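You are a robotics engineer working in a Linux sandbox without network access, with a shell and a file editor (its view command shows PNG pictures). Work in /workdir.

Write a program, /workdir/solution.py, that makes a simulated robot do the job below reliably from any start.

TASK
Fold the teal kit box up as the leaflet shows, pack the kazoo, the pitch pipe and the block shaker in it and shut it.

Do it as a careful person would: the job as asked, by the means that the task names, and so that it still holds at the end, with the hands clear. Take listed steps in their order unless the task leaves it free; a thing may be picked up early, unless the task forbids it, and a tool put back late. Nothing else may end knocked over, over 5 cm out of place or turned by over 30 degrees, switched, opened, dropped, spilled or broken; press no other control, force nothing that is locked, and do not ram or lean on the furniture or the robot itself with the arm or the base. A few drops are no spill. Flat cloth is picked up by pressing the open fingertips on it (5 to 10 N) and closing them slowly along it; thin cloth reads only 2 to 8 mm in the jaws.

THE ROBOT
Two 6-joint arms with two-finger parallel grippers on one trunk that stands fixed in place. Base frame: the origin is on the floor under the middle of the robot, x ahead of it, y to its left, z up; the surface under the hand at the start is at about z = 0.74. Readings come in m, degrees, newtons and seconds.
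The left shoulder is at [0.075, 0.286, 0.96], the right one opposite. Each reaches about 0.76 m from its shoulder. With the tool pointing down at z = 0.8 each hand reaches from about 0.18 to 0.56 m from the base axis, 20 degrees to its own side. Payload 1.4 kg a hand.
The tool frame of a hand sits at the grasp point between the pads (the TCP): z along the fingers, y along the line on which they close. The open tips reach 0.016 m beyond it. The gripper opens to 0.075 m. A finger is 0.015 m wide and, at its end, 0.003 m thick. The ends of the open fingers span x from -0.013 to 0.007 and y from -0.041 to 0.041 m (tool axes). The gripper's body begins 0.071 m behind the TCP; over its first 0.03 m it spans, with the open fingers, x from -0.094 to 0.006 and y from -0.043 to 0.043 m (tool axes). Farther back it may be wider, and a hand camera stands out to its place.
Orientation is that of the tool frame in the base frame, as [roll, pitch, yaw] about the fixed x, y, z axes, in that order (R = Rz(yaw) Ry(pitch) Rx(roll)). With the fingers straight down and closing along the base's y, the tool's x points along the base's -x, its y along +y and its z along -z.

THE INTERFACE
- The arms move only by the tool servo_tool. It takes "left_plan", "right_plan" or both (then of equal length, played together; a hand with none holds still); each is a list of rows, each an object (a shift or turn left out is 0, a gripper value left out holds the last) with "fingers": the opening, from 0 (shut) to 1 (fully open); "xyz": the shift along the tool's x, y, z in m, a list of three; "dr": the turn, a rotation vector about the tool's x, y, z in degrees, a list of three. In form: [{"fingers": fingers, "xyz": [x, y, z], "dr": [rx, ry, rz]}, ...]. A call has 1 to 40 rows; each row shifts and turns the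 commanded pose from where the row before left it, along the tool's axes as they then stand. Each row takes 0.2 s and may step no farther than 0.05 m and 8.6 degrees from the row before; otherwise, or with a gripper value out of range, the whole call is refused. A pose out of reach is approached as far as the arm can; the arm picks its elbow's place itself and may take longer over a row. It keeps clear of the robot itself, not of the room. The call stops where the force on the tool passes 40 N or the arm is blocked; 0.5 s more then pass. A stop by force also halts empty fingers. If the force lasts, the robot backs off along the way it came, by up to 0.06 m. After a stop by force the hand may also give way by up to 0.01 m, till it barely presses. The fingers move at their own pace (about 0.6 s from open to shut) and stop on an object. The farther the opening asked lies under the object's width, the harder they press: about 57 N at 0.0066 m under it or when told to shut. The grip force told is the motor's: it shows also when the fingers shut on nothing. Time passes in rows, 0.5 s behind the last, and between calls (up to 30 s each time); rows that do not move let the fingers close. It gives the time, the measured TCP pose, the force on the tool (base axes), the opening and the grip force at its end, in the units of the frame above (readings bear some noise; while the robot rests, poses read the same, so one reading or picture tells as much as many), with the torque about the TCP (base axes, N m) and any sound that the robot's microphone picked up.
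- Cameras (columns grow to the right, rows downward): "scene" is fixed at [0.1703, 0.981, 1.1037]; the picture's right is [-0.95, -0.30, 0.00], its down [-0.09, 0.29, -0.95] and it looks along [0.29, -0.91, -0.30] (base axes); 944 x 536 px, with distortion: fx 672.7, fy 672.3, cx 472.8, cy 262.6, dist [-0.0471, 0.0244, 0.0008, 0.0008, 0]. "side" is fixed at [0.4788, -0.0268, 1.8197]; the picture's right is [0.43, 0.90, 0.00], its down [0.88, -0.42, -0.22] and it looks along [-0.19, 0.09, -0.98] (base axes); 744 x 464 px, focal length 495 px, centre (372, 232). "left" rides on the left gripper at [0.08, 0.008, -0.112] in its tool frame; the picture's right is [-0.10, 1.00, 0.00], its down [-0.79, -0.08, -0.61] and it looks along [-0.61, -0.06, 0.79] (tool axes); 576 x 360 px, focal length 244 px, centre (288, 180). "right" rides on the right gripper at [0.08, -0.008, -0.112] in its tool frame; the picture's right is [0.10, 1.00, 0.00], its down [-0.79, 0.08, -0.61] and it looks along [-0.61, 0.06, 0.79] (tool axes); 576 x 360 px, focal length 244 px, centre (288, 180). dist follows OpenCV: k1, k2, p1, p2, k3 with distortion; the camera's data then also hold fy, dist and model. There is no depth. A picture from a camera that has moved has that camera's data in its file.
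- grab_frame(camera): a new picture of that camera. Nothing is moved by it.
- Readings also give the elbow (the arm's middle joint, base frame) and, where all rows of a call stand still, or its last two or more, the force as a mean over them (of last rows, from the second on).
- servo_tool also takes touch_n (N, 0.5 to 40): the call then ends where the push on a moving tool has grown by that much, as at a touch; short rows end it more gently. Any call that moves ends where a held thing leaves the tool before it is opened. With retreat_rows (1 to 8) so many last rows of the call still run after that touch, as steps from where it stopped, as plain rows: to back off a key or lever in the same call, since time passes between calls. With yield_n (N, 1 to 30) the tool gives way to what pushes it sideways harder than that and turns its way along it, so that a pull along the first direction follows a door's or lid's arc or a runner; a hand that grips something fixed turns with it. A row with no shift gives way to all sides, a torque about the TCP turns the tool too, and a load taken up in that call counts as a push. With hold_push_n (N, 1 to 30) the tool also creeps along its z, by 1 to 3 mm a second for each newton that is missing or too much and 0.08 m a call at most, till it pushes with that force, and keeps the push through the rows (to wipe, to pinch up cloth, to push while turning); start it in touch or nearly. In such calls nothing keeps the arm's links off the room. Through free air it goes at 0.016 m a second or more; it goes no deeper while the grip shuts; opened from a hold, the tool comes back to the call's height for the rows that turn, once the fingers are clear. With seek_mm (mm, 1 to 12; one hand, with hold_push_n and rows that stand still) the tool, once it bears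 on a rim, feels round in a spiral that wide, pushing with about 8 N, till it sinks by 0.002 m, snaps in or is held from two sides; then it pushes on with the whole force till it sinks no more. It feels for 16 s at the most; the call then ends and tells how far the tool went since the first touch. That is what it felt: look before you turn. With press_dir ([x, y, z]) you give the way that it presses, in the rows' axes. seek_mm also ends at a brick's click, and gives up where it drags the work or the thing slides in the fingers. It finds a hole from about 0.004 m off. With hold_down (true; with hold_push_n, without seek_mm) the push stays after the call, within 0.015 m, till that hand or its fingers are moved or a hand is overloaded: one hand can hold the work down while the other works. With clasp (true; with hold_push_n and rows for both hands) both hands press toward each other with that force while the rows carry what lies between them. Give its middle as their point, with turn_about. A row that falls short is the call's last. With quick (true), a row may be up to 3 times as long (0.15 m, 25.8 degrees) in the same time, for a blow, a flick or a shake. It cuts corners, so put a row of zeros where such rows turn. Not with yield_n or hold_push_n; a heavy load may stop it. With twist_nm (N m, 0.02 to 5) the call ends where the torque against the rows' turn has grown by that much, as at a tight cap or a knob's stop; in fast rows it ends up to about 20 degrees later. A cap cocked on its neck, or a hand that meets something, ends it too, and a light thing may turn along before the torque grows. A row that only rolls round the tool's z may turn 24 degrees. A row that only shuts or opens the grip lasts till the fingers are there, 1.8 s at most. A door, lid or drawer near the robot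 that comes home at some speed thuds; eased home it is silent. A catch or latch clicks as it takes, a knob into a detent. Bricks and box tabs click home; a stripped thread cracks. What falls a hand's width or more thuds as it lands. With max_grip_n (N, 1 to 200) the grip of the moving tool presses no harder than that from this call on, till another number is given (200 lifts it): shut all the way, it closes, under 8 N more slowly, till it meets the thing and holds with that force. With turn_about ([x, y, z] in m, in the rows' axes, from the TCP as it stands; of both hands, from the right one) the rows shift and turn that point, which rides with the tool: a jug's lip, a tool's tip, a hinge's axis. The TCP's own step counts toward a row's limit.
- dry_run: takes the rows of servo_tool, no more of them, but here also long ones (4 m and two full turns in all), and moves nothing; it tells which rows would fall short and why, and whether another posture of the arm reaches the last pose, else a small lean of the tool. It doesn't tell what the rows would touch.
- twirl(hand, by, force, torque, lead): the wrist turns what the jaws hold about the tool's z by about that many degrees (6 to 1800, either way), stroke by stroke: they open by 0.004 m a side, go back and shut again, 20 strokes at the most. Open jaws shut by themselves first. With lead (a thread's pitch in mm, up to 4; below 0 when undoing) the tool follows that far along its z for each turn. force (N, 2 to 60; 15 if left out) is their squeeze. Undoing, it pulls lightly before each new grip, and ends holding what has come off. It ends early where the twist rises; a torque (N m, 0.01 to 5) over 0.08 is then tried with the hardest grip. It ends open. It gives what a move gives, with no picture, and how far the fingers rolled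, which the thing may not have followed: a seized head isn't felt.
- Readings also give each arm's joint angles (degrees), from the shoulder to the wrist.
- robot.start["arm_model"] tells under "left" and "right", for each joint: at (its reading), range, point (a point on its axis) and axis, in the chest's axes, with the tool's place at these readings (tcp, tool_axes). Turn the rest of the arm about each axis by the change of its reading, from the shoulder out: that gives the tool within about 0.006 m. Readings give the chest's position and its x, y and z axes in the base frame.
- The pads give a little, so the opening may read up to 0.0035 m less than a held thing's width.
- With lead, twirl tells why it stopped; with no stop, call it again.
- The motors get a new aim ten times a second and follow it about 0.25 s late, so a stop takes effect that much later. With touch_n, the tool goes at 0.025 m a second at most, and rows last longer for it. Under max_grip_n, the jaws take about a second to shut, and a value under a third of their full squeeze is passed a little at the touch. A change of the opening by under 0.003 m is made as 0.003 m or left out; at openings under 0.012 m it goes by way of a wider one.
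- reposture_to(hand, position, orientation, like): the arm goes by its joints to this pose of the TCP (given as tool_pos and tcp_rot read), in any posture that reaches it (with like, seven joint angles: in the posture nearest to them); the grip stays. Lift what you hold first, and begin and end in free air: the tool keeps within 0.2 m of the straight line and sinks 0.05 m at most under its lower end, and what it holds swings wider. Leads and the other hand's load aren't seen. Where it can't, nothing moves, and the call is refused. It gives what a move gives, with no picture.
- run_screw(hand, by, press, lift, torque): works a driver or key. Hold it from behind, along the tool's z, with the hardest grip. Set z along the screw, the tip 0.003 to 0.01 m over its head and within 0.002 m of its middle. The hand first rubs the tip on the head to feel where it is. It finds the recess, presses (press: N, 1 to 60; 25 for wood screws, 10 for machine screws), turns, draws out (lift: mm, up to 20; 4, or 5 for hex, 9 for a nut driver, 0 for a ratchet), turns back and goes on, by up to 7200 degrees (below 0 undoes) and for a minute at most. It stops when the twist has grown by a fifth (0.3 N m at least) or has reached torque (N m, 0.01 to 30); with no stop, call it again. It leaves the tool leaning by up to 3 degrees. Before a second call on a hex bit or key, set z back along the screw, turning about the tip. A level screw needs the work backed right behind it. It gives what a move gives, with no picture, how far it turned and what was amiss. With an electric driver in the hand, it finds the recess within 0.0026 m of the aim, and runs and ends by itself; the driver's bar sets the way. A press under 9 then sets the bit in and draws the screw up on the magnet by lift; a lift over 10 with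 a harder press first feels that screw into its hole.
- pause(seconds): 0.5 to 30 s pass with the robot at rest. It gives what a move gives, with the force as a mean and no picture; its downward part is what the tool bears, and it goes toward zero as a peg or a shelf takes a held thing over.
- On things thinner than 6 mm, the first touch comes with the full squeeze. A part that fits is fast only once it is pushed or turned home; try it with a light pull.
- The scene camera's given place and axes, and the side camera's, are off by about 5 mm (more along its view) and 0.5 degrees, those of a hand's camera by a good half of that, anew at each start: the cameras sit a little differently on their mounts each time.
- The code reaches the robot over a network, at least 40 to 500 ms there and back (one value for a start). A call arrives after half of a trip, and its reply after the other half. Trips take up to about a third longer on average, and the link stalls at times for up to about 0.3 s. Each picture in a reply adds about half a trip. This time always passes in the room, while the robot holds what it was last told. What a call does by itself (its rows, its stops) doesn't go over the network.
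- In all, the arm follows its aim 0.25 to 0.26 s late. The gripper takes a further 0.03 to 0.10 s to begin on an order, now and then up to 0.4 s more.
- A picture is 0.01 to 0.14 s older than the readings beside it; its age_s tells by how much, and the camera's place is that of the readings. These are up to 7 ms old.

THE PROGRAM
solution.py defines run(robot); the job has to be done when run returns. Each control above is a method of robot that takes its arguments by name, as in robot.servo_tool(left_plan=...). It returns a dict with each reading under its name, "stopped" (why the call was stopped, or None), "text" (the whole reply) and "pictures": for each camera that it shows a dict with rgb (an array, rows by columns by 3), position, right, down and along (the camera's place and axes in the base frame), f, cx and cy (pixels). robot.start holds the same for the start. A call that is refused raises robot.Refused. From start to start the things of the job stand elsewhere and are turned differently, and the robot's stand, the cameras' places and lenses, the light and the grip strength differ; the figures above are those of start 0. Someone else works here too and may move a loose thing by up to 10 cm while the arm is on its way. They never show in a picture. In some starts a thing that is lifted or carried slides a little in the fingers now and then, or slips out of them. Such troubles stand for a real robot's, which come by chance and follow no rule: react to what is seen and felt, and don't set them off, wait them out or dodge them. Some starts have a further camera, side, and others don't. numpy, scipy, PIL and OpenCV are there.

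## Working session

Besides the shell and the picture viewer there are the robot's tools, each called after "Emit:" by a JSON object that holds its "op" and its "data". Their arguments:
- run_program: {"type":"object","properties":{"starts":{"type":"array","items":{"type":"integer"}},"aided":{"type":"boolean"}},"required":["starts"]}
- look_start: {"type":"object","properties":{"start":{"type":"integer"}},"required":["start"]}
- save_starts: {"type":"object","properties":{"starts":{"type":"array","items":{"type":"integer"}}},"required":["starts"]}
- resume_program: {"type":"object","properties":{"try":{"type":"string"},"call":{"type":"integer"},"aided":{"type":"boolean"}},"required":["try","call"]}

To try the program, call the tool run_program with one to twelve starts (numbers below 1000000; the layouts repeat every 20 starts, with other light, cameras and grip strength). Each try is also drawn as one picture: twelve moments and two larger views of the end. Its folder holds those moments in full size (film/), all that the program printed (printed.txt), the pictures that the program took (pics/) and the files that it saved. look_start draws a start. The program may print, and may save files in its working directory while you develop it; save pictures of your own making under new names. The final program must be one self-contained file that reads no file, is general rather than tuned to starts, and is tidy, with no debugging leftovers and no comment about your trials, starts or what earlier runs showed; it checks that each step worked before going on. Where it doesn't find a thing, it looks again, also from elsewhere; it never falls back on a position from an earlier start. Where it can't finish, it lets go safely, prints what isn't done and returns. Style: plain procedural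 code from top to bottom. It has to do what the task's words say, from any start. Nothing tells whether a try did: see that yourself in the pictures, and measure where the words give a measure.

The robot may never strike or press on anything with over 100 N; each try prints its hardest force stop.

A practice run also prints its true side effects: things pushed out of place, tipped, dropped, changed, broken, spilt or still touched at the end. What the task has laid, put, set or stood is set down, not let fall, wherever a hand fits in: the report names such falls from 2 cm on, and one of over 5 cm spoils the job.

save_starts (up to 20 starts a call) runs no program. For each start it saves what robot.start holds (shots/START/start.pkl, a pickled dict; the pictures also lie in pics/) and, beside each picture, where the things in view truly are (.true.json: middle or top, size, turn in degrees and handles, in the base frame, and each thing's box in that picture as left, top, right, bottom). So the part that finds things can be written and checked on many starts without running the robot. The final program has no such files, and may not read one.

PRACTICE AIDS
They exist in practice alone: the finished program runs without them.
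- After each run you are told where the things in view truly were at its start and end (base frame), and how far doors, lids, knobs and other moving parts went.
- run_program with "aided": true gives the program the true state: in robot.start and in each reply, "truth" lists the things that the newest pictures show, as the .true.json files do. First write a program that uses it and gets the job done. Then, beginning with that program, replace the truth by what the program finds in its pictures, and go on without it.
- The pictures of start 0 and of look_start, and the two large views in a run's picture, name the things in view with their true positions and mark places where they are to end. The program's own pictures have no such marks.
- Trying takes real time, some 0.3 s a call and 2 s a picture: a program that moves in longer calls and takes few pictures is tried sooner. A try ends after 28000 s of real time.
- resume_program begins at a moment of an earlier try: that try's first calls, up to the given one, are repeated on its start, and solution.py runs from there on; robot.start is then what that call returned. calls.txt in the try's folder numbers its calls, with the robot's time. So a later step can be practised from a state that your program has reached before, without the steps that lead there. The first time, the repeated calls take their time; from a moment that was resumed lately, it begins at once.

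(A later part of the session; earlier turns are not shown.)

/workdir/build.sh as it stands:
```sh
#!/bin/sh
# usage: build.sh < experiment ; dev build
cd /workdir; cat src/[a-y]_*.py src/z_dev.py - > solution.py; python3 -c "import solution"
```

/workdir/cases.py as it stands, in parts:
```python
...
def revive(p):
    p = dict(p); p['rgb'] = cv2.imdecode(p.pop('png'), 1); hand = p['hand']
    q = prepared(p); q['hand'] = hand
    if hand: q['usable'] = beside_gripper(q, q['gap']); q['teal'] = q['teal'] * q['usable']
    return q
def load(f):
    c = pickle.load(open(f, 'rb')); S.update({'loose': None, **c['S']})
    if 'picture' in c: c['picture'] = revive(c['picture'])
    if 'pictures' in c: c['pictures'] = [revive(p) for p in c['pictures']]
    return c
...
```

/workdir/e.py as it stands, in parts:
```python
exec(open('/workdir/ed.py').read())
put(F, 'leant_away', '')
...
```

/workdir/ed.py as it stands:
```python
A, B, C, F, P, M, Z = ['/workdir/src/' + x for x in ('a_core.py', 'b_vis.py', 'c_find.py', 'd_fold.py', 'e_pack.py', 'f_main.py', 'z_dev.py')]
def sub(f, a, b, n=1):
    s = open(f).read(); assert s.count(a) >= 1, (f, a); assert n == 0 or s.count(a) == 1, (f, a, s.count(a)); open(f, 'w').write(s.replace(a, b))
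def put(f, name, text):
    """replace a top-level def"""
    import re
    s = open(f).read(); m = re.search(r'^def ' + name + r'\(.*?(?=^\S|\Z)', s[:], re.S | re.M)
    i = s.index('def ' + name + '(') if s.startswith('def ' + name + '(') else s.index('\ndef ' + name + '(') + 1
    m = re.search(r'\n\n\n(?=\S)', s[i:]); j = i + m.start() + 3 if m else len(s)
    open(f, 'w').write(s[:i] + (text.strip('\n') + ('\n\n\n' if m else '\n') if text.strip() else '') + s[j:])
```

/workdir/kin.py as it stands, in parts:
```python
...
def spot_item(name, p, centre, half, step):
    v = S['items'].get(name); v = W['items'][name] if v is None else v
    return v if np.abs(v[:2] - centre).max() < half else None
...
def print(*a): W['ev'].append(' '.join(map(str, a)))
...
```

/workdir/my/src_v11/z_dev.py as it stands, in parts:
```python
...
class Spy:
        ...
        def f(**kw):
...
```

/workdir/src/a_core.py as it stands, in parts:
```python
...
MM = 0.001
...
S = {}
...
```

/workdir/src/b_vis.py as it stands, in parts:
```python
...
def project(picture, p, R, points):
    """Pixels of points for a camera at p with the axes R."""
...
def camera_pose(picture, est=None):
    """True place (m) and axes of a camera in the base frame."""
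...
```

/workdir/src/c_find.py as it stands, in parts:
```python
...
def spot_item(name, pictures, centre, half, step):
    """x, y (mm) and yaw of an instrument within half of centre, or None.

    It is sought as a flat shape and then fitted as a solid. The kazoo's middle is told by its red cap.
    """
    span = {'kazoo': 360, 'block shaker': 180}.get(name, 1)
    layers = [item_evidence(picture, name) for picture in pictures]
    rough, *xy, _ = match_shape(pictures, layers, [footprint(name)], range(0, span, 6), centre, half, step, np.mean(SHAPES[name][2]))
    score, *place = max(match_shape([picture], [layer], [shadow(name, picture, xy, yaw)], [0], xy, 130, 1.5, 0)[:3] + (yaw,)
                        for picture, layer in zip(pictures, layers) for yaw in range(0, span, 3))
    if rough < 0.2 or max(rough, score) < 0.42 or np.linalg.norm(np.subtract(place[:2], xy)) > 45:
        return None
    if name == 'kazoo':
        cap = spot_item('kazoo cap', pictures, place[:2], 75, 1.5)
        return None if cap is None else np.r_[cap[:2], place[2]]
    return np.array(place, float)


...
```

```bash
cd /workdir && cat > my/k1.py <<'EOF'
exec(open('/workdir/cases.py').read())
from multiprocessing import Pool
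cv2.setNumThreads(1)
_m=match_shape; L=[]
def match_shape(*a): r=_m(*a); L.append(r); return r
def conv(c):
    e=S['est']
    if len(e)==27: S['est']=np.r_[e[:12],0,0,0,e[12:24],0,0,0,e[24:]]
def one(f):
    c=pickle.load(open(f,'rb'))
    if c['name']!='kazoo': return
    S.update({'loose':None,**c['S']}); conv(c); c['pictures']=[revive(p) for p in c['pictures']]
    L.clear(); r=spot_item('kazoo',c['pictures'],*c['args']); n=len(c['pictures'])*120; b=max(L[1:1+n]); t=c['true']
    res=[(f[5:-4],c['args'][1],L[0][0],b[0],np.hypot(b[1]-t[0],b[2]-t[1]),None if r is None else np.hypot(*(r-t[:3])[:2]))]
    if c['args'][1]>300:
        for p in c['pictures']:
            uv=project(p,*camera_pose(p),np.array([t[0]*MM,t[1]*MM,.75])).astype(int); cv2.circle(p['usable'],tuple(uv.tolist()),70,0,-1)
        L.clear(); r=spot_item('kazoo',c['pictures'],*c['args']); b=max(L[1:1+n]); res.append((f[5:-4]+' hidden',0,L[0][0],b[0],999,r))
    return res
R=[x for r in Pool(2).map(one,sorted(glob.glob('runs/09[1289]_*/c/spot_*'))) if r for x in r]
for r in sorted(R,key=lambda r:-r[3]):
    if (r[4]>9 and r[1]!=130 and r[3]>0.3) or (r[3]<0.6 and r[4]<30): print(r[0],r[1],'%.2f %.2f %.0f'%r[2:5],r[5])
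EOF
python3 my/k1.py | head -60
```

```text
098_start1/c/spot_610_72 150 0.66 0.73 12 13.46291201783626
092_start1/c/spot_672_75 150 0.65 0.72 9 11.236102527122116
098_start13/c/spot_024_9 372 0.70 0.71 12 6.96419413859206
099_start39/c/spot_592_82 150 0.59 0.71 11 1.4142135623730951
092_start1/c/spot_702_77 150 0.60 0.68 11 12.816005617976296
099_start14/c/spot_583_74 150 0.58 0.68 13 14.534441853748634
098_start14/c/spot_023_9 372 0.54 0.67 23 18.062391868188442
098_start19/c/spot_500_67 150 0.58 0.67 16 12.093386622447824
099_start29/c/spot_567_75 150 0.59 0.67 11 3.5
099_start14/c/spot_023_9 372 0.52 0.67 13 16.77050983124842
092_start2/c/spot_024_9 420 0.54 0.66 13 19.300259065618782
098_start19/c/spot_022_9 372 0.61 0.62 14 10.700467279516348
099_start11/c/spot_602_77 150 0.58 0.62 10 10.606601717798213
092_start6/c/spot_022_9 420 0.54 0.61 14 7.648529270389178
098_start9/c/spot_577_75 150 0.54 0.60 7 6.264982043070834
099_start14/c/spot_600_78 130 0.51 0.60 11 10.227010054277255
098_start9/c/spot_584_76 150 0.54 0.59 6 6.96419413859206
098_start4/c/spot_022_9 372 0.47 0.59 6 2.5
098_start4/c/spot_024_12 372 0.47 0.59 6 2.5
092_start6/c/spot_753_97 130 0.54 0.58 10 9.740427192564422
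099_start29/c/spot_022_9 372 0.50 0.58 11 7.433034373659253
098_start9/c/spot_643_87 150 0.53 0.58 16 6.726812023536855
099_start25/c/spot_029_9 372 0.46 0.58 5 None
099_start25/c/spot_031_12 372 0.48 0.57 6 None
099_start25/c/spot_034_15 372 0.48 0.57 6 None
099_start25/c/spot_037_18 372 0.49 0.57 6 4.272001872658765
092_start6/c/spot_795_105 130 0.53 0.57 10 7.756854314426314
099_start14/c/spot_626_84 130 0.49 0.56 21 10.321473697433312
098_start9/c/spot_615_84 372 0.50 0.55 13 4.527692569068709
098_start9/c/spot_627_86 150 0.51 0.54 9 6.519202405202649
092_start9/c/spot_022_9 420 0.46 0.53 4 11.76860229593982
098_start9/c/spot_620_85 150 0.47 0.53 8 5.1478150704935
098_start9/c/spot_022_9 372 0.44 0.52 5 11.76860229593982
099_start39/c/spot_585_80 150 0.51 0.52 5 None
099_start15/c/spot_717_89 150 0.52 0.51 7 3.3541019662496847
099_start13/c/spot_524_73 150 0.51 0.49 8 1.5811388300841898
099_start7/c/spot_572_82 150 0.49 0.44 8 6.18465843842649
092_start7/c/spot_722_91 150 0.48 0.42 13 10.5
098_start15/c/spot_681_91 150 0.49 0.42 3 7.648529270389178
099_start25/c/spot_031_12 hidden 0 0.30 0.39 999 None
099_start25/c/spot_029_9 hidden 0 0.42 0.39 999 None
099_start25/c/spot_034_15 hidden 0 0.30 0.38 999 None
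099_start25/c/spot_037_18 hidden 0 0.30 0.38 999 None
098_start9/c/spot_607_81 150 0.35 0.38 4 None
092_start7/c/spot_030_12 hidden 0 0.14 0.34 999 None
099_start14/c/spot_023_9 hidden 0 0.35 0.32 999 None
092_start7/c/spot_028_9 hidden 0 0.20 0.31 999 None
098_start9/c/spot_611_82 372 0.20 0.20 10 None
098_start9/c/spot_613_83 372 0.20 0.20 10 None
```

```bash
cd /workdir && python3 - <<'EOF'
exec(open('/workdir/ed.py').read())
sub(C,"""        return None if cap is None else np.r_[cap[:2], place[2]]
""","""        if cap is not None:
            place[:2] = cap[:2]
        elif score < 0.5:
            return None
""")
sub(C,"The kazoo's middle is told by its red cap.","The kazoo's red cap tells its middle, and tells\n    it from other yellow things where its shape is in doubt.")
EOF
python3 kin.py 40 5 | cut -c1-200; echo 'def exp(robot): go(robot)' | ./build.sh; rm -rf my/src_v11; cp -r src my/src_v11
```

```text
5 435 1559s x>0.217 dry56 aside pitc[ 370. -210.   15.]; slide[347. 100.]; slide[365. 100.]; slide[360.  40.]; slide[378.  40.]; OK
```

Emit:
{"op": "run_program", "data": {"starts": [20,22,25,28,30,32,36,37,38,41,43,55], "aided": true}}

```text
start 20: the program ran to its end; ended at 1865 s after 695 calls; force stops 0; side effects: none; picture: runs/101_start20/film.png
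truly, at the start (base frame, m): teal kit box middle [0.45, 0.16, 0.741], turned -3.0 degrees; kazoo middle [0.48, -0.272, 0.753], turned -97.0 degrees; teal kit box inside top [0.45, 0.161, 0.743], turned -3.0 degrees; pitch pipe middle [0.27, -0.079, 0.749], turned 146.0 degrees; block shaker middle [0.498, -0.082, 0.755], turned 129.0 degrees; teal kit box left side middle [0.346, 0.164, 0.741], turned to 0.0 degrees (shut 90.0, open 0.0); teal kit box left back ear middle [0.351, 0.273, 0.741], turned to 0.0 degrees (shut 90.0, open 0.0); teal kit box left front ear middle [0.341, 0.053, 0.741], turned to -0.0 degrees (shut 90.0, open 0.0); teal kit box front wall middle [0.445, 0.051, 0.741], turned to -0.0 degrees (shut 90.0, open 0.0); teal kit box back wall middle [0.455, 0.269, 0.741], turned to -0.0 degrees (shut 90.0, open 0.0); teal kit box wall top middle [0.444, 0.025, 0.741], turned to -0.0 degrees (shut 90.0, open 0.0); teal kit box inner wall middle [0.442, -0.001, 0.741], turned to 0.0 degrees (shut 90.0, open 0.0); teal kit box right side middle [0.554, 0.155, 0.741], turned to 0.0 degrees (shut 90.0, open 0.0); teal kit box left lid wing middle [0.365, 0.38, 0.741], turned to 0.0 degrees (shut 90.0, open 0.0); teal kit box right back ear middle [0.558, 0.264, 0.741], turned to 0.0 degrees (shut 90.0, open 0.0); teal kit box right front ear middle [0.549, 0.043, 0.741], turned to -0.0 degrees (shut 90.0, open 0.0)
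truly, at the end (base frame, m): teal kit box middle [0.377, 0.05, 0.741], turned -2.0 degrees; teal kit box inside top [0.377, 0.052, 0.743], turned -2.0 degrees; pitch pipe middle [0.399, 0.015, 0.752], turned -172.0 degrees; block shaker middle [0.404, 0.085, 0.758], turned -92.0 degrees; blue patch lead middle [0.315, -0.457, 0.743]; yellow patch lead middle [0.395, -0.457, 0.743]; blue patch plug middle [0.335, -0.562, 0.747], turned 12.0 degrees; blue patch plug middle [0.295, -0.562, 0.747], turned 111.0 degrees; yellow patch plug middle [0.375, -0.562, 0.747], turned 171.0 degrees; red patch lead middle [0.475, -0.457, 0.743]; yellow patch plug middle [0.415, -0.562, 0.747], turned 14.0 degrees; red patch plug middle [0.455, -0.562, 0.747], turned 128.0 degrees; red patch plug middle [0.495, -0.562, 0.747], turned 130.0 degrees; yellow patch lead middle [0.555, -0.457, 0.743]; yellow patch plug middle [0.535, -0.562, 0.747], turned 171.0 degrees; teal kit box left back ear middle [0.323, 0.136, 0.764], turned to 89.4 degrees (shut 90.0, open 0.0)
truly, parts that move: teal kit box left side turns from 90 (shut) to 0 (open) degrees: 0 at the start, 0 to 132.8 on the way, 89.1 at the end; teal kit box left back ear turns from 90 (shut) to 0 (open) degrees: 0 at the start, 0 to 148.1 on the way, 89.4 at the end; teal kit box left front ear turns from 90 (shut) to 0 (open) degrees: -0 at the start, -0 to 139.6 on the way, 89.6 at the end; teal kit box front wall turns from 90 (shut) to 0 (open) degrees: -0 at the start, -0.1 to 91 on the way, 89.4 at the end; teal kit box back wall turns from 90 (shut) to 0 (open) degrees: -0 at the start, -0.1 to 90.6 on the way, 87.2 at the end; teal kit box wall top turns from 90 (shut) to 0 (open) degrees: -0 at the start, -1.7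 to 81.3 on the way, 80.4 at the end; teal kit box inner wall turns from 90 (shut) to 0 (open) degrees: 0 at the start, 0 to 123.5 on the way, 98.6 at the end; teal kit box right side turns from 90 (shut) to 0 (open) degrees: 0 at the start, 0 to 128.2 on the way, 89.1 at the end

start 22: the program ran to its end; ended at 2210 s after 829 calls; force stops 0; side effects: none; picture: runs/101_start22/film.png
truly, at the start (base frame, m): teal kit box middle [0.378, 0.158, 0.741], turned 11.0 degrees; kazoo middle [0.453, -0.155, 0.753], turned -132.0 degrees; teal kit box inside top [0.378, 0.16, 0.743], turned 11.0 degrees; pitch pipe middle [0.569, -0.071, 0.749], turned 15.0 degrees; block shaker middle [0.473, -0.063, 0.755], turned 17.0 degrees; teal kit box left side middle [0.276, 0.139, 0.741], turned to 0.0 degrees (shut 90.0, open 0.0); teal kit box back wall middle [0.358, 0.265, 0.741], turned to -0.0 degrees (shut 90.0, open 0.0); teal kit box left back ear middle [0.256, 0.246, 0.741], turned to 0.0 degrees (shut 90.0, open 0.0); teal kit box right side middle [0.481, 0.177, 0.741], turned to 0.0 degrees (shut 90.0, open 0.0); teal kit box front wall middle [0.399, 0.051, 0.741], turned to -0.0 degrees (shut 90.0, open 0.0); teal kit box right back ear middle [0.461, 0.284, 0.741], turned to 0.0 degrees (shut 90.0, open 0.0); teal kit box left front ear middle [0.297, 0.029, 0.741], turned to -0.0 degrees (shut 90.0, open 0.0); teal kit box wall top middle [0.403, 0.025, 0.741], turned to -0.0 degrees (shut 90.0, open 0.0); teal kit box inner wall middle [0.408, 0.0, 0.741], turned to 0.0 degrees (shut 90.0, open 0.0); teal kit box right front ear middle [0.501, 0.067, 0.741], turned to -0.0 degrees (shut 90.0, open 0.0); teal kit box lid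 middle [0.339, 0.368, 0.741], turned to 0.0 degrees (shut 90.0, open 0.0)
truly, at the end (base frame, m): teal kit box middle [0.378, 0.051, 0.741], turned -3.0 degrees; teal kit box inside top [0.378, 0.052, 0.743], turned -3.0 degrees; pitch pipe middle [0.401, 0.011, 0.752], turned 77.0 degrees; block shaker middle [0.406, 0.075, 0.758], turned 86.0 degrees; blue patch lead middle [0.365, -0.457, 0.743]; yellow patch lead middle [0.445, -0.457, 0.743]; blue patch plug middle [0.345, -0.562, 0.747], turned 111.0 degrees; blue patch plug middle [0.385, -0.562, 0.747], turned 12.0 degrees; yellow patch plug middle [0.425, -0.562, 0.747], turned 171.0 degrees; yellow patch plug middle [0.465, -0.562, 0.747], turned 14.0 degrees; red patch lead middle [0.525, -0.457, 0.743]; red patch plug middle [0.505, -0.562, 0.747], turned 128.0 degrees; teal kit box left back ear middle [0.326, 0.137, 0.764], turned to 89.3 degrees (shut 90.0, open 0.0); red patch plug middle [0.545, -0.562, 0.747], turned 130.0 degrees; teal kit box back wall middle [0.383, 0.138, 0.764], turned to 87.1 degrees (shut 90.0, open 0.0); yellow patch lead middle [0.605, -0.457, 0.743]
truly, parts that move: teal kit box left side turns from 90 (shut) to 0 (open) degrees: 0 at the start, 0 to 133.7 on the way, 89.1 at the end; teal kit box back wall turns from 90 (shut) to 0 (open) degrees: -0 at the start, -0.1 to 90.6 on the way, 87.1 at the end; teal kit box left back ear turns from 90 (shut) to 0 (open) degrees: 0 at the start, -0.9 to 145.2 on the way, 89.3 at the end; teal kit box right side turns from 90 (shut) to 0 (open) degrees: 0 at the start, 0 to 126.9 on the way, 89.6 at the end; teal kit box front wall turns from 90 (shut) to 0 (open) degrees: -0 at the start, -0.1 to 91.6 on the way,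 89.5 at the end; teal kit box right back ear turns from 90 (shut) to 0 (open) degrees: 0 at the start, 0 to 148.2 on the way, 89.3 at the end; teal kit box left front ear turns from 90 (shut) to 0 (open) degrees: -0 at the start, -0 to 138.1 on the way, 89.6 at the end; teal kit box wall top turns from 90 (shut) to 0 (open) degrees: -0 at the start, -1.7 to 81.1 on the way, 79.1 at the end

start 25: the program ran to its end; ended at 1807 s after 712 calls; force stops 1, the hardest at 40 N; side effects: none; picture: runs/101_start25/film.png
truly, at the start (base frame, m): teal kit box middle [0.29, 0.202, 0.741], turned 29.0 degrees; kazoo middle [0.502, -0.173, 0.753], turned -157.0 degrees; teal kit box inside top [0.289, 0.204, 0.743], turned 29.0 degrees; pitch pipe middle [0.234, -0.122, 0.749], turned 150.0 degrees; block shaker middle [0.548, -0.045, 0.755], turned -26.0 degrees; teal kit box right side middle [0.381, 0.252, 0.741], turned to 0.0 degrees (shut 90.0, open 0.0); teal kit box front wall middle [0.343, 0.106, 0.741], turned to -0.0 degrees (shut 90.0, open 0.0); teal kit box right front ear middle [0.435, 0.155, 0.741], turned to -0.0 degrees (shut 90.0, open 0.0); teal kit box wall top middle [0.355, 0.084, 0.741], turned to -0.0 degrees (shut 90.0, open 0.0); teal kit box back wall middle [0.237, 0.298, 0.741], turned to -0.0 degrees (shut 90.0, open 0.0); teal kit box left side middle [0.199, 0.152, 0.741], turned to 0.0 degrees (shut 90.0, open 0.0); teal kit box right back ear middle [0.329, 0.348, 0.741], turned to 0.0 degrees (shut 90.0, open 0.0); teal kit box inner wall middle [0.368, 0.061, 0.741], turned to 0.0 degrees (shut 90.0, open 0.0); teal kit box left front ear middle [0.253, 0.054, 0.741], turned to -0.0 degrees (shut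 90.0, open 0.0); teal kit box left back ear middle [0.147, 0.247, 0.741], turned to 0.0 degrees (shut 90.0, open 0.0); leaflet middle [0.611, 0.242, 0.873], turned -87.0 degrees
truly, at the end (base frame, m): teal kit box middle [0.376, 0.05, 0.741], turned 0.0 degrees; kazoo middle [0.34, 0.057, 0.756], turned -90.0 degrees; teal kit box inside top [0.376, 0.052, 0.743], turned 0.0 degrees; pitch pipe middle [0.399, 0.006, 0.752], turned -150.0 degrees; block shaker middle [0.403, 0.076, 0.758], turned 90.0 degrees; yellow patch lead middle [0.345, -0.407, 0.743]; blue patch lead middle [0.265, -0.407, 0.743]; yellow patch plug middle [0.325, -0.512, 0.747], turned 171.0 degrees; blue patch plug middle [0.285, -0.512, 0.747], turned 12.0 degrees; yellow patch plug middle [0.365, -0.512, 0.747], turned 14.0 degrees; blue patch plug middle [0.245, -0.512, 0.747], turned 111.0 degrees; red patch lead middle [0.425, -0.407, 0.743]; red patch plug middle [0.405, -0.512, 0.747], turned 128.0 degrees; red patch plug middle [0.445, -0.512, 0.747], turned 130.0 degrees; yellow patch plug middle [0.485, -0.512, 0.747], turned 171.0 degrees; yellow patch lead middle [0.505, -0.407, 0.743]
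truly, parts that move: teal kit box right side turns from 90 (shut) to 0 (open) degrees: 0 at the start, 0 to 127.7 on the way, 89.5 at the end; teal kit box front wall turns from 90 (shut) to 0 (open) degrees: -0 at the start, -0.1 to 90.6 on the way, 89.4 at the end; teal kit box right front ear turns from 90 (shut) to 0 (open) degrees: -0 at the start, -0 to 142.4 on the way, 89.6 at the end; teal kit box wall top turns from 90 (shut) to 0 (open) degrees: -0 at the start, -1.6 to 82.7 on the way, 81.8 at the end; teal kit box back wall turns from 90 (shut) to 0 (open) degrees: -0 at the start, -0.1 to 90.6 on the way, 87.1 at the end; teal kit box left side turns from 90 (shut) to 0 (open) degrees: 0 at the start, 0 to 131.6 on the way, 89.1 at the end; teal kit box right back ear turns from 90 (shut) to 0 (open) degrees: 0 at the start, 0 to 148.8 on the way, 89.3 at the end; teal kit box inner wall turns from 90 (shut) to 0 (open) degrees: 0 at the start, 0 to 130.6 on the way, 97.2 at the end

start 28: the program ran to its end; ended at 1760 s after 662 calls; force stops 0; side effects: none; picture: runs/101_start28/film.png
truly, at the start (base frame, m): teal kit box middle [0.433, 0.174, 0.741], turned -3.0 degrees; kazoo middle [0.333, -0.059, 0.753], turned 142.0 degrees; teal kit box inside top [0.433, 0.176, 0.743], turned -3.0 degrees; pitch pipe middle [0.451, -0.118, 0.749], turned -1.0 degrees; block shaker middle [0.588, -0.124, 0.755], turned -3.0 degrees; teal kit box left side middle [0.329, 0.18, 0.741], turned to 0.0 degrees (shut 90.0, open 0.0); teal kit box left front ear middle [0.323, 0.068, 0.741], turned to -0.0 degrees (shut 90.0, open 0.0); teal kit box inner wall middle [0.425, 0.014, 0.741], turned to 0.0 degrees (shut 90.0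, open 0.0); teal kit box front wall middle [0.427, 0.065, 0.741], turned to -0.0 degrees (shut 90.0, open 0.0); teal kit box left back ear middle [0.335, 0.288, 0.741], turned to 0.0 degrees (shut 90.0, open 0.0); teal kit box wall top middle [0.426, 0.039, 0.741], turned to -0.0 degrees (shut 90.0, open 0.0); teal kit box back wall middle [0.439, 0.283, 0.741], turned to -0.0 degrees (shut 90.0, open 0.0); teal kit box right side middle [0.537, 0.169, 0.741], turned to 0.0 degrees (shut 90.0, open 0.0); teal kit box right front ear middle [0.531, 0.057, 0.741], turned to -0.0 degrees (shut 90.0, open 0.0); teal kit box left lid wing middle [0.351, 0.395, 0.741], turned to 0.0 degrees (shut 90.0, open 0.0); teal kit box right back ear middle [0.543, 0.277, 0.741], turned to 0.0 degrees (shut 90.0, open 0.0)
truly, at the end (base frame, m): teal kit box middle [0.372, 0.052, 0.741], turned -2.0 degrees; kazoo middle [0.335, 0.056, 0.756], turned -92.0 degrees; teal kit box inside top [0.372, 0.054, 0.743], turned -2.0 degrees; pitch pipe middle [0.396, 0.013, 0.752], turned 59.0 degrees; block shaker middle [0.399, 0.089, 0.758], turned 88.0 degrees; blue patch lead middle [0.365, -0.457, 0.743]; yellow patch lead middle [0.445, -0.457, 0.743]; blue patch plug middle [0.345, -0.562, 0.747], turned 111.0 degrees; blue patch plug middle [0.385, -0.562, 0.747], turned 12.0 degrees; yellow patch plug middle [0.425, -0.562, 0.747], turned 171.0 degrees; yellow patch plug middle [0.465, -0.562, 0.747], turned 14.0 degrees; red patch lead middle [0.525, -0.457, 0.743]; red patch plug middle [0.505, -0.562, 0.747], turned 128.0 degrees; teal kit box left back ear middle [0.319, 0.137, 0.764], turned to 89.3 degrees (shut 90.0, open 0.0); red patch plug middle [0.545, -0.562, 0.747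], turned 130.0 degrees; teal kit box back wall middle [0.376, 0.139, 0.764], turned to 87.1 degrees (shut 90.0, open 0.0)
truly, parts that move: teal kit box left side turns from 90 (shut) to 0 (open) degrees: 0 at the start, 0 to 130.5 on the way, 89 at the end; teal kit box left front ear turns from 90 (shut) to 0 (open) degrees: -0 at the start, -0 to 144.2 on the way, 89.6 at the end; teal kit box inner wall turns from 90 (shut) to 0 (open) degrees: 0 at the start, 0 to 124.7 on the way, 99.4 at the end; teal kit box front wall turns from 90 (shut) to 0 (open) degrees: -0 at the start, -0.1 to 91.5 on the way, 89.5 at the end; teal kit box left back ear turns from 90 (shut) to 0 (open) degrees: 0 at the start, 0 to 146 on the way, 89.3 at the end; teal kit box wall top turns from 90 (shut) to 0 (open) degrees: -0 at the start, -1.7 to 80.3 on the way, 79.6 at the end; teal kit box back wall turns from 90 (shut) to 0 (open) degrees: -0 at the start, -0.1 to 90.6 on the way, 87.1 at the end; teal kit box right side turns from 90 (shut) to 0 (open) degrees: 0 at the start, 0 to 124.5 on the way, 89.1 at the end

start 30: the program ran to its end; ended at 1859 s after 705 calls; force stops 2, the hardest at 40 N; side effects: none; picture: runs/101_start30/film.png
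truly, at the start (base frame, m): teal kit box middle [0.384, 0.251, 0.741], turned -10.0 degrees; kazoo middle [0.447, -0.129, 0.753], turned -170.0 degrees; teal kit box inside top [0.385, 0.253, 0.743], turned -10.0 degrees; pitch pipe middle [0.426, -0.013, 0.749], turned -10.0 degrees; block shaker middle [0.29, -0.006, 0.755], turned 150.0 degrees; blue patch lead middle [0.316, -0.407, 0.743]; teal kit box left side middle [0.282, 0.269, 0.741], turned to 0.0 degrees (shut 90.0, open 0.0); blue patch plug middle [0.295, -0.512, 0.747], turned 111.0 degrees; yellow patch lead middle [0.395, -0.406, 0.743]; blue patch plug middle [0.335, -0.512, 0.747], turned 12.0 degrees; teal kit box left front ear middle [0.263, 0.159, 0.741], turned to -0.0 degrees (shut 90.0, open 0.0); teal kit box front wall middle [0.365, 0.143, 0.741], turned to -0.0 degrees (shut 90.0, open 0.0); yellow patch plug middle [0.375, -0.512, 0.747], turned 171.0 degrees; teal kit box wall top middle [0.361, 0.118, 0.741], turned to -0.0 degrees (shut 90.0, open 0.0); teal kit box inner wall middle [0.357, 0.093, 0.741], turned to 0.0 degrees (shut 90.0, open 0.0); yellow patch plug middle [0.415, -0.512, 0.747], turned 14.0 degrees
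truly, at the end (base frame, m): teal kit box middle [0.375, 0.052, 0.741], turned -5.0 degrees; kazoo middle [0.337, 0.058, 0.756], turned -94.0 degrees; teal kit box inside top [0.375, 0.054, 0.743], turned -5.0 degrees; pitch pipe middle [0.395, 0.008, 0.752], turned 46.0 degrees; block shaker middle [0.402, 0.08, 0.758], turned 84.0 degrees; blue patch lead middle [0.316, -0.407, 0.743]; blue patch plug middle [0.295, -0.512, 0.747], turned 111.0 degrees; blue patch plug middle [0.335, -0.512, 0.747], turned 12.0 degrees; yellow patch lead middle [0.395, -0.406, 0.743]; yellow patch plug middle [0.375, -0.512, 0.747], turned 171.0 degrees; yellow patch plug middle [0.415, -0.512, 0.747], turned 14.0 degrees; red patch plug middle [0.455, -0.512, 0.747], turned 128.0 degrees; red patch lead middle [0.475, -0.407, 0.743]; red patch plug middle [0.495, -0.512, 0.747], turned 130.0 degrees; yellow patch plug middle [0.535, -0.512, 0.747], turned 171.0 degrees; yellow patch lead middle [0.555, -0.406, 0.743]
truly, parts that move: teal kit box left side turns from 90 (shut) to 0 (open) degrees: 0 at the start, 0 to 133 on the way, 89.1 at the end; teal kit box left front ear turns from 90 (shut) to 0 (open) degrees: -0 at the start, -0 to 138.1 on the way, 89.6 at the end; teal kit box front wall turns from 90 (shut) to 0 (open) degrees: -0 at the start, -0.1 to 90.9 on the way, 89.4 at the end; teal kit box wall top turns from 90 (shut) to 0 (open) degrees: -0 at the start, -1.8 to 80.4 on the way, 80 at the end; teal kit box inner wall turns from 90 (shut) to 0 (open) degrees: 0 at the start, 0 to 123.9 on the way, 99 at the end; teal kit box left back ear turns from 90 (shut) to 0 (open) degrees: 0 at the start, 0 to 143.7 on the way, 89.3 at the end; teal kit box back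 wall turns from 90 (shut) to 0 (open) degrees: -0 at the start, -0.1 to 90.6 on the way, 87.1 at the end; teal kit box right side turns from 90 (shut) to 0 (open) degrees: 0 at the start, 0 to 123.9 on the way, 89.1 at the end

start 32: the program ran to its end; ended at 1792 s after 695 calls; force stops 0; side effects: none; picture: runs/101_start32/film.png
truly, at the start (base frame, m): teal kit box middle [0.36, 0.215, 0.741], turned 21.0 degrees; kazoo middle [0.305, -0.216, 0.753], turned 131.0 degrees; teal kit box inside top [0.36, 0.216, 0.743], turned 21.0 degrees; pitch pipe middle [0.376, -0.081, 0.749], turned 48.0 degrees; block shaker middle [0.485, -0.054, 0.755], turned -6.0 degrees; teal kit box left side middle [0.263, 0.177, 0.741], turned to 0.0 degrees (shut 90.0, open 0.0); teal kit box front wall middle [0.4, 0.113, 0.741], turned to -0.0 degrees (shut 90.0, open 0.0); teal kit box wall top middle [0.41, 0.089, 0.741], turned to -0.0 degrees (shut 90.0, open 0.0); teal kit box right side middle [0.458, 0.252, 0.741], turned to 0.0 degrees (shut 90.0, open 0.0); teal kit box left front ear middle [0.304, 0.073, 0.741], turned to -0.0 degrees (shut 90.0, open 0.0); teal kit box back wall middle [0.321, 0.316, 0.741], turned to -0.0 degrees (shut 90.0, open 0.0); teal kit box inner wall middle [0.419, 0.065, 0.741], turned to 0.0 degrees (shut 90.0, open 0.0); teal kit box right front ear middle [0.498, 0.148, 0.741], turned to -0.0 degrees (shut 90.0, open 0.0); teal kit box left back ear middle [0.224, 0.278, 0.741], turned to 0.0 degrees (shut 90.0, open 0.0); blue patch plug middle [0.295, -0.512, 0.747], turned 111.0 degrees; teal kit box right back ear middle [0.418, 0.354, 0.741], turned to 0.0 degrees (shut 90.0, open 0.0)
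truly, at the end (base frame, m): teal kit box middle [0.374, 0.048, 0.741], turned -3.0 degrees; kazoo middle [0.339, 0.053, 0.756], turned -94.0 degrees; teal kit box inside top [0.374, 0.05, 0.743], turned -3.0 degrees; pitch pipe middle [0.397, 0.005, 0.752], turned 91.0 degrees; block shaker middle [0.404, 0.069, 0.758], turned 88.0 degrees; blue patch lead middle [0.315, -0.407, 0.743]; blue patch plug middle [0.295, -0.512, 0.747], turned 111.0 degrees; yellow patch lead middle [0.395, -0.407, 0.743]; blue patch plug middle [0.335, -0.512, 0.747], turned 12.0 degrees; yellow patch plug middle [0.375, -0.512, 0.747], turned 171.0 degrees; yellow patch plug middle [0.415, -0.512, 0.747], turned 14.0 degrees; red patch plug middle [0.455, -0.512, 0.747], turned 128.0 degrees; red patch lead middle [0.475, -0.407, 0.743]; red patch plug middle [0.495, -0.512, 0.747], turned 130.0 degrees; yellow patch plug middle [0.535, -0.512, 0.747], turned 171.0 degrees; yellow patch lead middle [0.555, -0.407, 0.743]
truly, parts that move: teal kit box left side turns from 90 (shut) to 0 (open) degrees: 0 at the start, 0 to 134.4 on the way, 89.1 at the end; teal kit box front wall turns from 90 (shut) to 0 (open) degrees: -0 at the start, -0.1 to 90.6 on the way, 89.4 at the end; teal kit box wall top turns from 90 (shut) to 0 (open) degrees: -0 at the start, -1.8 to 80.7 on the way, 80.3 at the end; teal kit box right side turns from 90 (shut) to 0 (open) degrees: 0 at the start, 0 to 125 on the way, 89.7 at the end; teal kit box left front ear turns from 90 (shut) to 0 (open) degrees: -0 at the start, -0.5 to 142.4 on the way, 89.6 at the end; teal kit box back wall turns from 90 (shut) to 0 (open) degrees: -0 at the start, -0.1 to 90.6 on the way, 87.1 at the end; teal kit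 box inner wall turns from 90 (shut) to 0 (open) degrees: 0 at the start, 0 to 123.8 on the way, 98.7 at the end; teal kit box right front ear turns from 90 (shut) to 0 (open) degrees: -0 at the start, -0 to 141.5 on the way, 89.6 at the end

start 36: the program ran to its end; ended at 1846 s after 767 calls; force stops 0; side effects: none; picture: runs/101_start36/film.png
truly, at the start (base frame, m): teal kit box middle [0.302, 0.129, 0.741], turned 3.0 degrees; kazoo middle [0.296, -0.254, 0.753], turned 32.0 degrees; teal kit box inside top [0.302, 0.131, 0.743], turned 3.0 degrees; pitch pipe middle [0.2, -0.14, 0.749], turned -154.0 degrees; block shaker middle [0.425, -0.207, 0.755], turned 19.0 degrees; teal kit box inner wall middle [0.311, -0.031, 0.741], turned to 0.0 degrees (shut 90.0, open 0.0); teal kit box front wall middle [0.308, 0.02, 0.741], turned to -0.0 degrees (shut 90.0, open 0.0); teal kit box wall top middle [0.309, -0.006, 0.741], turned to -0.0 degrees (shut 90.0, open 0.0); teal kit box left front ear middle [0.204, 0.012, 0.741], turned to -0.0 degrees (shut 90.0, open 0.0); teal kit box left side middle [0.198, 0.123, 0.741], turned to 0.0 degrees (shut 90.0, open 0.0); teal kit box right front ear middle [0.412, 0.023, 0.741], turned to -0.0 degrees (shut 90.0, open 0.0); teal kit box right side middle [0.406, 0.135, 0.741], turned to 0.0 degrees (shut 90.0, open 0.0); teal kit box back wall middle [0.296, 0.238, 0.741], turned to -0.0 degrees (shut 90.0, open 0.0); teal kit box left back ear middle [0.192, 0.232, 0.741], turned to 0.0 degrees (shut 90.0, open 0.0); teal kit box right back ear middle [0.4, 0.243, 0.741], turned to 0.0 degrees (shut 90.0, open 0.0); leaflet middle [0.566, 0.144, 0.873], turned -85.0 degrees
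truly, at the end (base frame, m): teal kit box middle [0.365, 0.05, 0.741], turned -3.0 degrees; kazoo middle [0.328, 0.047, 0.756], turned 87.0 degrees; teal kit box inside top [0.365, 0.052, 0.743], turned -3.0 degrees; pitch pipe middle [0.389, 0.009, 0.752], turned -48.0 degrees; yellow patch lead middle [0.295, -0.507, 0.743]; red patch lead middle [0.375, -0.507, 0.743]; blue patch lead middle [0.215, -0.507, 0.743]; yellow patch lead middle [0.455, -0.507, 0.743]; yellow patch plug middle [0.315, -0.612, 0.747], turned 14.0 degrees; yellow patch plug middle [0.275, -0.612, 0.747], turned 171.0 degrees; red patch plug middle [0.355, -0.612, 0.747], turned 128.0 degrees; red patch plug middle [0.395, -0.612, 0.747], turned 130.0 degrees; yellow patch plug middle [0.435, -0.612, 0.747], turned 171.0 degrees; yellow patch plug middle [0.475, -0.612, 0.747], turned 14.0 degrees; teal kit box back wall middle [0.369, 0.138, 0.764], turned to 87.2 degrees (shut 90.0, open 0.0); teal kit box right back ear middle [0.425, 0.131, 0.764], turned to 89.3 degrees (shut 90.0, open 0.0)
truly, parts that move: teal kit box inner wall turns from 90 (shut) to 0 (open) degrees: 0 at the start, 0 to 133.4 on the way, 99.2 at the end; teal kit box front wall turns from 90 (shut) to 0 (open) degrees: -0 at the start, -0.1 to 90.7 on the way, 89.5 at the end; teal kit box wall top turns from 90 (shut) to 0 (open) degrees: -0 at the start, -1.6 to 80.1 on the way, 79.7 at the end; teal kit box left front ear turns from 90 (shut) to 0 (open) degrees: -0 at the start, -0.3 to 138.2 on the way, 89.6 at the end; teal kit box left side turns from 90 (shut) to 0 (open) degrees: 0 at the start, 0 to 134.3 on the way, 89.1 at the end; teal kit box right front ear turns from 90 (shut) to 0 (open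) degrees: -0 at the start, -0 to 143.8 on the way, 89.6 at the end; teal kit box right side turns from 90 (shut) to 0 (open) degrees: 0 at the start, 0 to 130.9 on the way, 89.4 at the end; teal kit box back wall turns from 90 (shut) to 0 (open) degrees: -0 at the start, -0.1 to 90.6 on the way, 87.2 at the end

start 37: the program ran to its end; ended at 1913 s after 809 calls; force stops 0; side effects: none; picture: runs/101_start37/film.png
truly, at the start (base frame, m): teal kit box middle [0.33, 0.119, 0.741], turned -16.0 degrees; kazoo middle [0.412, -0.3, 0.753], turned 136.0 degrees; teal kit box inside top [0.33, 0.12, 0.743], turned -16.0 degrees; pitch pipe middle [0.351, -0.132, 0.749], turned -118.0 degrees; block shaker middle [0.535, -0.151, 0.755], turned -61.0 degrees; teal kit box front wall middle [0.299, 0.014, 0.741], turned to -0.0 degrees (shut 90.0, open 0.0); teal kit box left front ear middle [0.199, 0.04, 0.741], turned to -0.0 degrees (shut 90.0, open 0.0); teal kit box left side middle [0.23, 0.148, 0.741], turned to 0.0 degrees (shut 90.0, open 0.0); teal kit box wall top middle [0.292, -0.011, 0.741], turned to -0.0 degrees (shut 90.0, open 0.0); teal kit box inner wall middle [0.285, -0.035, 0.741], turned to 0.0 degrees (shut 90.0, open 0.0); teal kit box right front ear middle [0.399, -0.017, 0.741], turned to -0.0 degrees (shut 90.0, open 0.0); teal kit box right side middle [0.43, 0.09, 0.741], turned to 0.0 degrees (shut 90.0, open 0.0); teal kit box left back ear middle [0.26, 0.252, 0.741], turned to 0.0 degrees (shut 90.0, open 0.0); teal kit box back wall middle [0.36, 0.224, 0.741], turned to -0.0 degrees (shut 90.0, open 0.0); teal kit box right back ear middle [0.46, 0.194, 0.741], turned to 0.0 degrees (shut 90.0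, open 0.0); teal kit box lid middle [0.389, 0.324, 0.741], turned to 0.0 degrees (shut 90.0, open 0.0)
truly, at the end (base frame, m): teal kit box middle [0.377, 0.046, 0.741], turned -3.0 degrees; kazoo middle [0.342, 0.051, 0.756], turned -93.0 degrees; teal kit box inside top [0.377, 0.047, 0.743], turned -3.0 degrees; pitch pipe middle [0.398, -0.001, 0.752], turned -63.0 degrees; block shaker middle [0.399, 0.003, 0.776], turned 87.0 degrees; teal kit box lid flap middle [0.392, 0.3, 0.882], turned to 52.6 degrees (shut 90.0, open 0.0); teal kit box left lid wing middle [0.311, 0.231, 0.832], turned to 90.3 degrees (shut 90.0, open 0.0); yellow patch lead middle [0.345, -0.507, 0.743]; teal kit box lid middle [0.388, 0.234, 0.816], turned to -0.4 degrees (shut 90.0, open 0.0); blue patch lead middle [0.265, -0.507, 0.743]; red patch lead middle [0.425, -0.507, 0.743]; teal kit box right lid wing middle [0.465, 0.222, 0.832], turned to 86.7 degrees (shut 90.0, open 0.0); yellow patch plug middle [0.325, -0.612, 0.747], turned 171.0 degrees; blue patch plug middle [0.285, -0.612, 0.747], turned 12.0 degrees; yellow patch plug middle [0.365, -0.612, 0.747], turned 14.0 degrees; blue patch plug middle [0.245, -0.612, 0.747], turned 111.0 degrees
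truly, parts that move: teal kit box front wall turns from 90 (shut) to 0 (open) degrees: -0 at the start, -0.1 to 90.6 on the way, 89.5 at the end; teal kit box left front ear turns from 90 (shut) to 0 (open) degrees: -0 at the start, -0.7 to 142.6 on the way, 89.6 at the end; teal kit box left side turns from 90 (shut) to 0 (open) degrees: 0 at the start, 0 to 134.5 on the way, 88.7 at the end; teal kit box wall top turns from 90 (shut) to 0 (open) degrees: -0 at the start, -1.7 to 80 on the way, 79.4 at the end; teal kit box inner wall turns from 90 (shut) to 0 (open) degrees: 0 at the start, 0 to 123.1 on the way, 99.5 at the end; teal kit box right front ear turns from 90 (shut) to 0 (open) degrees: -0 at the start, -0 to 140.6 on the way, 89.6 at the end; teal kit box right side turns from 90 (shut) to 0 (open) degrees: 0 at the start, 0 to 123.5 on the way, 88.9 at the end; teal kit box left back ear turns from 90 (shut) to 0 (open) degrees: 0 at the start, -0.7 to 143.2 on the way, 85.3 at the end

start 38: the program ran to its end; ended at 1836 s after 620 calls; force stops 0; side effects: none; picture: runs/101_start38/film.png
truly, at the start (base frame, m): teal kit box middle [0.386, 0.136, 0.741], turned 6.0 degrees; kazoo middle [0.342, -0.276, 0.753], turned 56.0 degrees; teal kit box inside top [0.386, 0.138, 0.743], turned 6.0 degrees; pitch pipe middle [0.46, -0.216, 0.749], turned 15.0 degrees; block shaker middle [0.34, -0.111, 0.755], turned 96.0 degrees; teal kit box left side middle [0.282, 0.124, 0.741], turned to 0.0 degrees (shut 90.0, open 0.0); teal kit box left front ear middle [0.295, 0.013, 0.741], turned to -0.0 degrees (shut 90.0, open 0.0); teal kit box inner wall middle [0.404, -0.024, 0.741], turned to 0.0 degrees (shut 90.0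, open 0.0); teal kit box left back ear middle [0.27, 0.232, 0.741], turned to 0.0 degrees (shut 90.0, open 0.0); teal kit box front wall middle [0.398, 0.028, 0.741], turned to -0.0 degrees (shut 90.0, open 0.0); teal kit box wall top middle [0.401, 0.002, 0.741], turned to -0.0 degrees (shut 90.0, open 0.0); teal kit box back wall middle [0.374, 0.245, 0.741], turned to -0.0 degrees (shut 90.0, open 0.0); blue patch lead middle [0.315, -0.457, 0.743]; teal kit box right side middle [0.489, 0.148, 0.741], turned to 0.0 degrees (shut 90.0, open 0.0); yellow patch lead middle [0.395, -0.457, 0.743]; teal kit box right front ear middle [0.502, 0.037, 0.741], turned to -0.0 degrees (shut 90.0, open 0.0)
truly, at the end (base frame, m): teal kit box middle [0.374, 0.048, 0.741], turned -3.0 degrees; teal kit box inside top [0.374, 0.05, 0.743], turned -3.0 degrees; pitch pipe middle [0.396, 0.007, 0.752], turned 90.0 degrees; block shaker middle [0.405, 0.081, 0.758], turned 86.0 degrees; blue patch lead middle [0.315, -0.457, 0.743]; yellow patch lead middle [0.395, -0.457, 0.743]; blue patch plug middle [0.335, -0.562, 0.747], turned 12.0 degrees; blue patch plug middle [0.295, -0.562, 0.747], turned 111.0 degrees; yellow patch plug middle [0.375, -0.562, 0.747], turned 171.0 degrees; red patch lead middle [0.475, -0.457, 0.743]; yellow patch plug middle [0.415, -0.562, 0.747], turned 14.0 degrees; red patch plug middle [0.455, -0.562, 0.747], turned 128.0 degrees; red patch plug middle [0.495, -0.562, 0.747], turned 130.0 degrees; yellow patch lead middle [0.555, -0.457, 0.743]; yellow patch plug middle [0.535, -0.562, 0.747], turned 171.0 degrees; teal kit box left back ear middle [0.322, 0.135, 0.764], turned to 89.3 degrees (shut 90.0, open 0.0)
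truly, parts that move: teal kit box left side turns from 90 (shut) to 0 (open) degrees: 0 at the start, 0 to 130.7 on the way, 89.1 at the end; teal kit box left front ear turns from 90 (shut) to 0 (open) degrees: -0 at the start, -0 to 139.6 on the way, 89.6 at the end; teal kit box inner wall turns from 90 (shut) to 0 (open) degrees: 0 at the start, 0 to 125.1 on the way, 98 at the end; teal kit box left back ear turns from 90 (shut) to 0 (open) degrees: 0 at the start, -0.2 to 147.2 on the way, 89.3 at the end; teal kit box front wall turns from 90 (shut) to 0 (open) degrees: -0 at the start, -0.1 to 91.6 on the way, 89.4 at the end; teal kit box wall top turns from 90 (shut) to 0 (open) degrees: -0 at the start, -1.7 to 81.8 on the way, 80.9 at the end; teal kit box back wall turns from 90 (shut) to 0 (open) degrees: -0 at the start, -0.1 to 90.6 on the way, 87.3 at the end; teal kit box right side turns from 90 (shut) to 0 (open) degrees: 0 at the start, 0 to 126.2 on the way, 89.1 at the end

start 41: the program ran to its end; ended at 2212 s after 809 calls; force stops 0; side effects: none; picture: runs/101_start41/film.png
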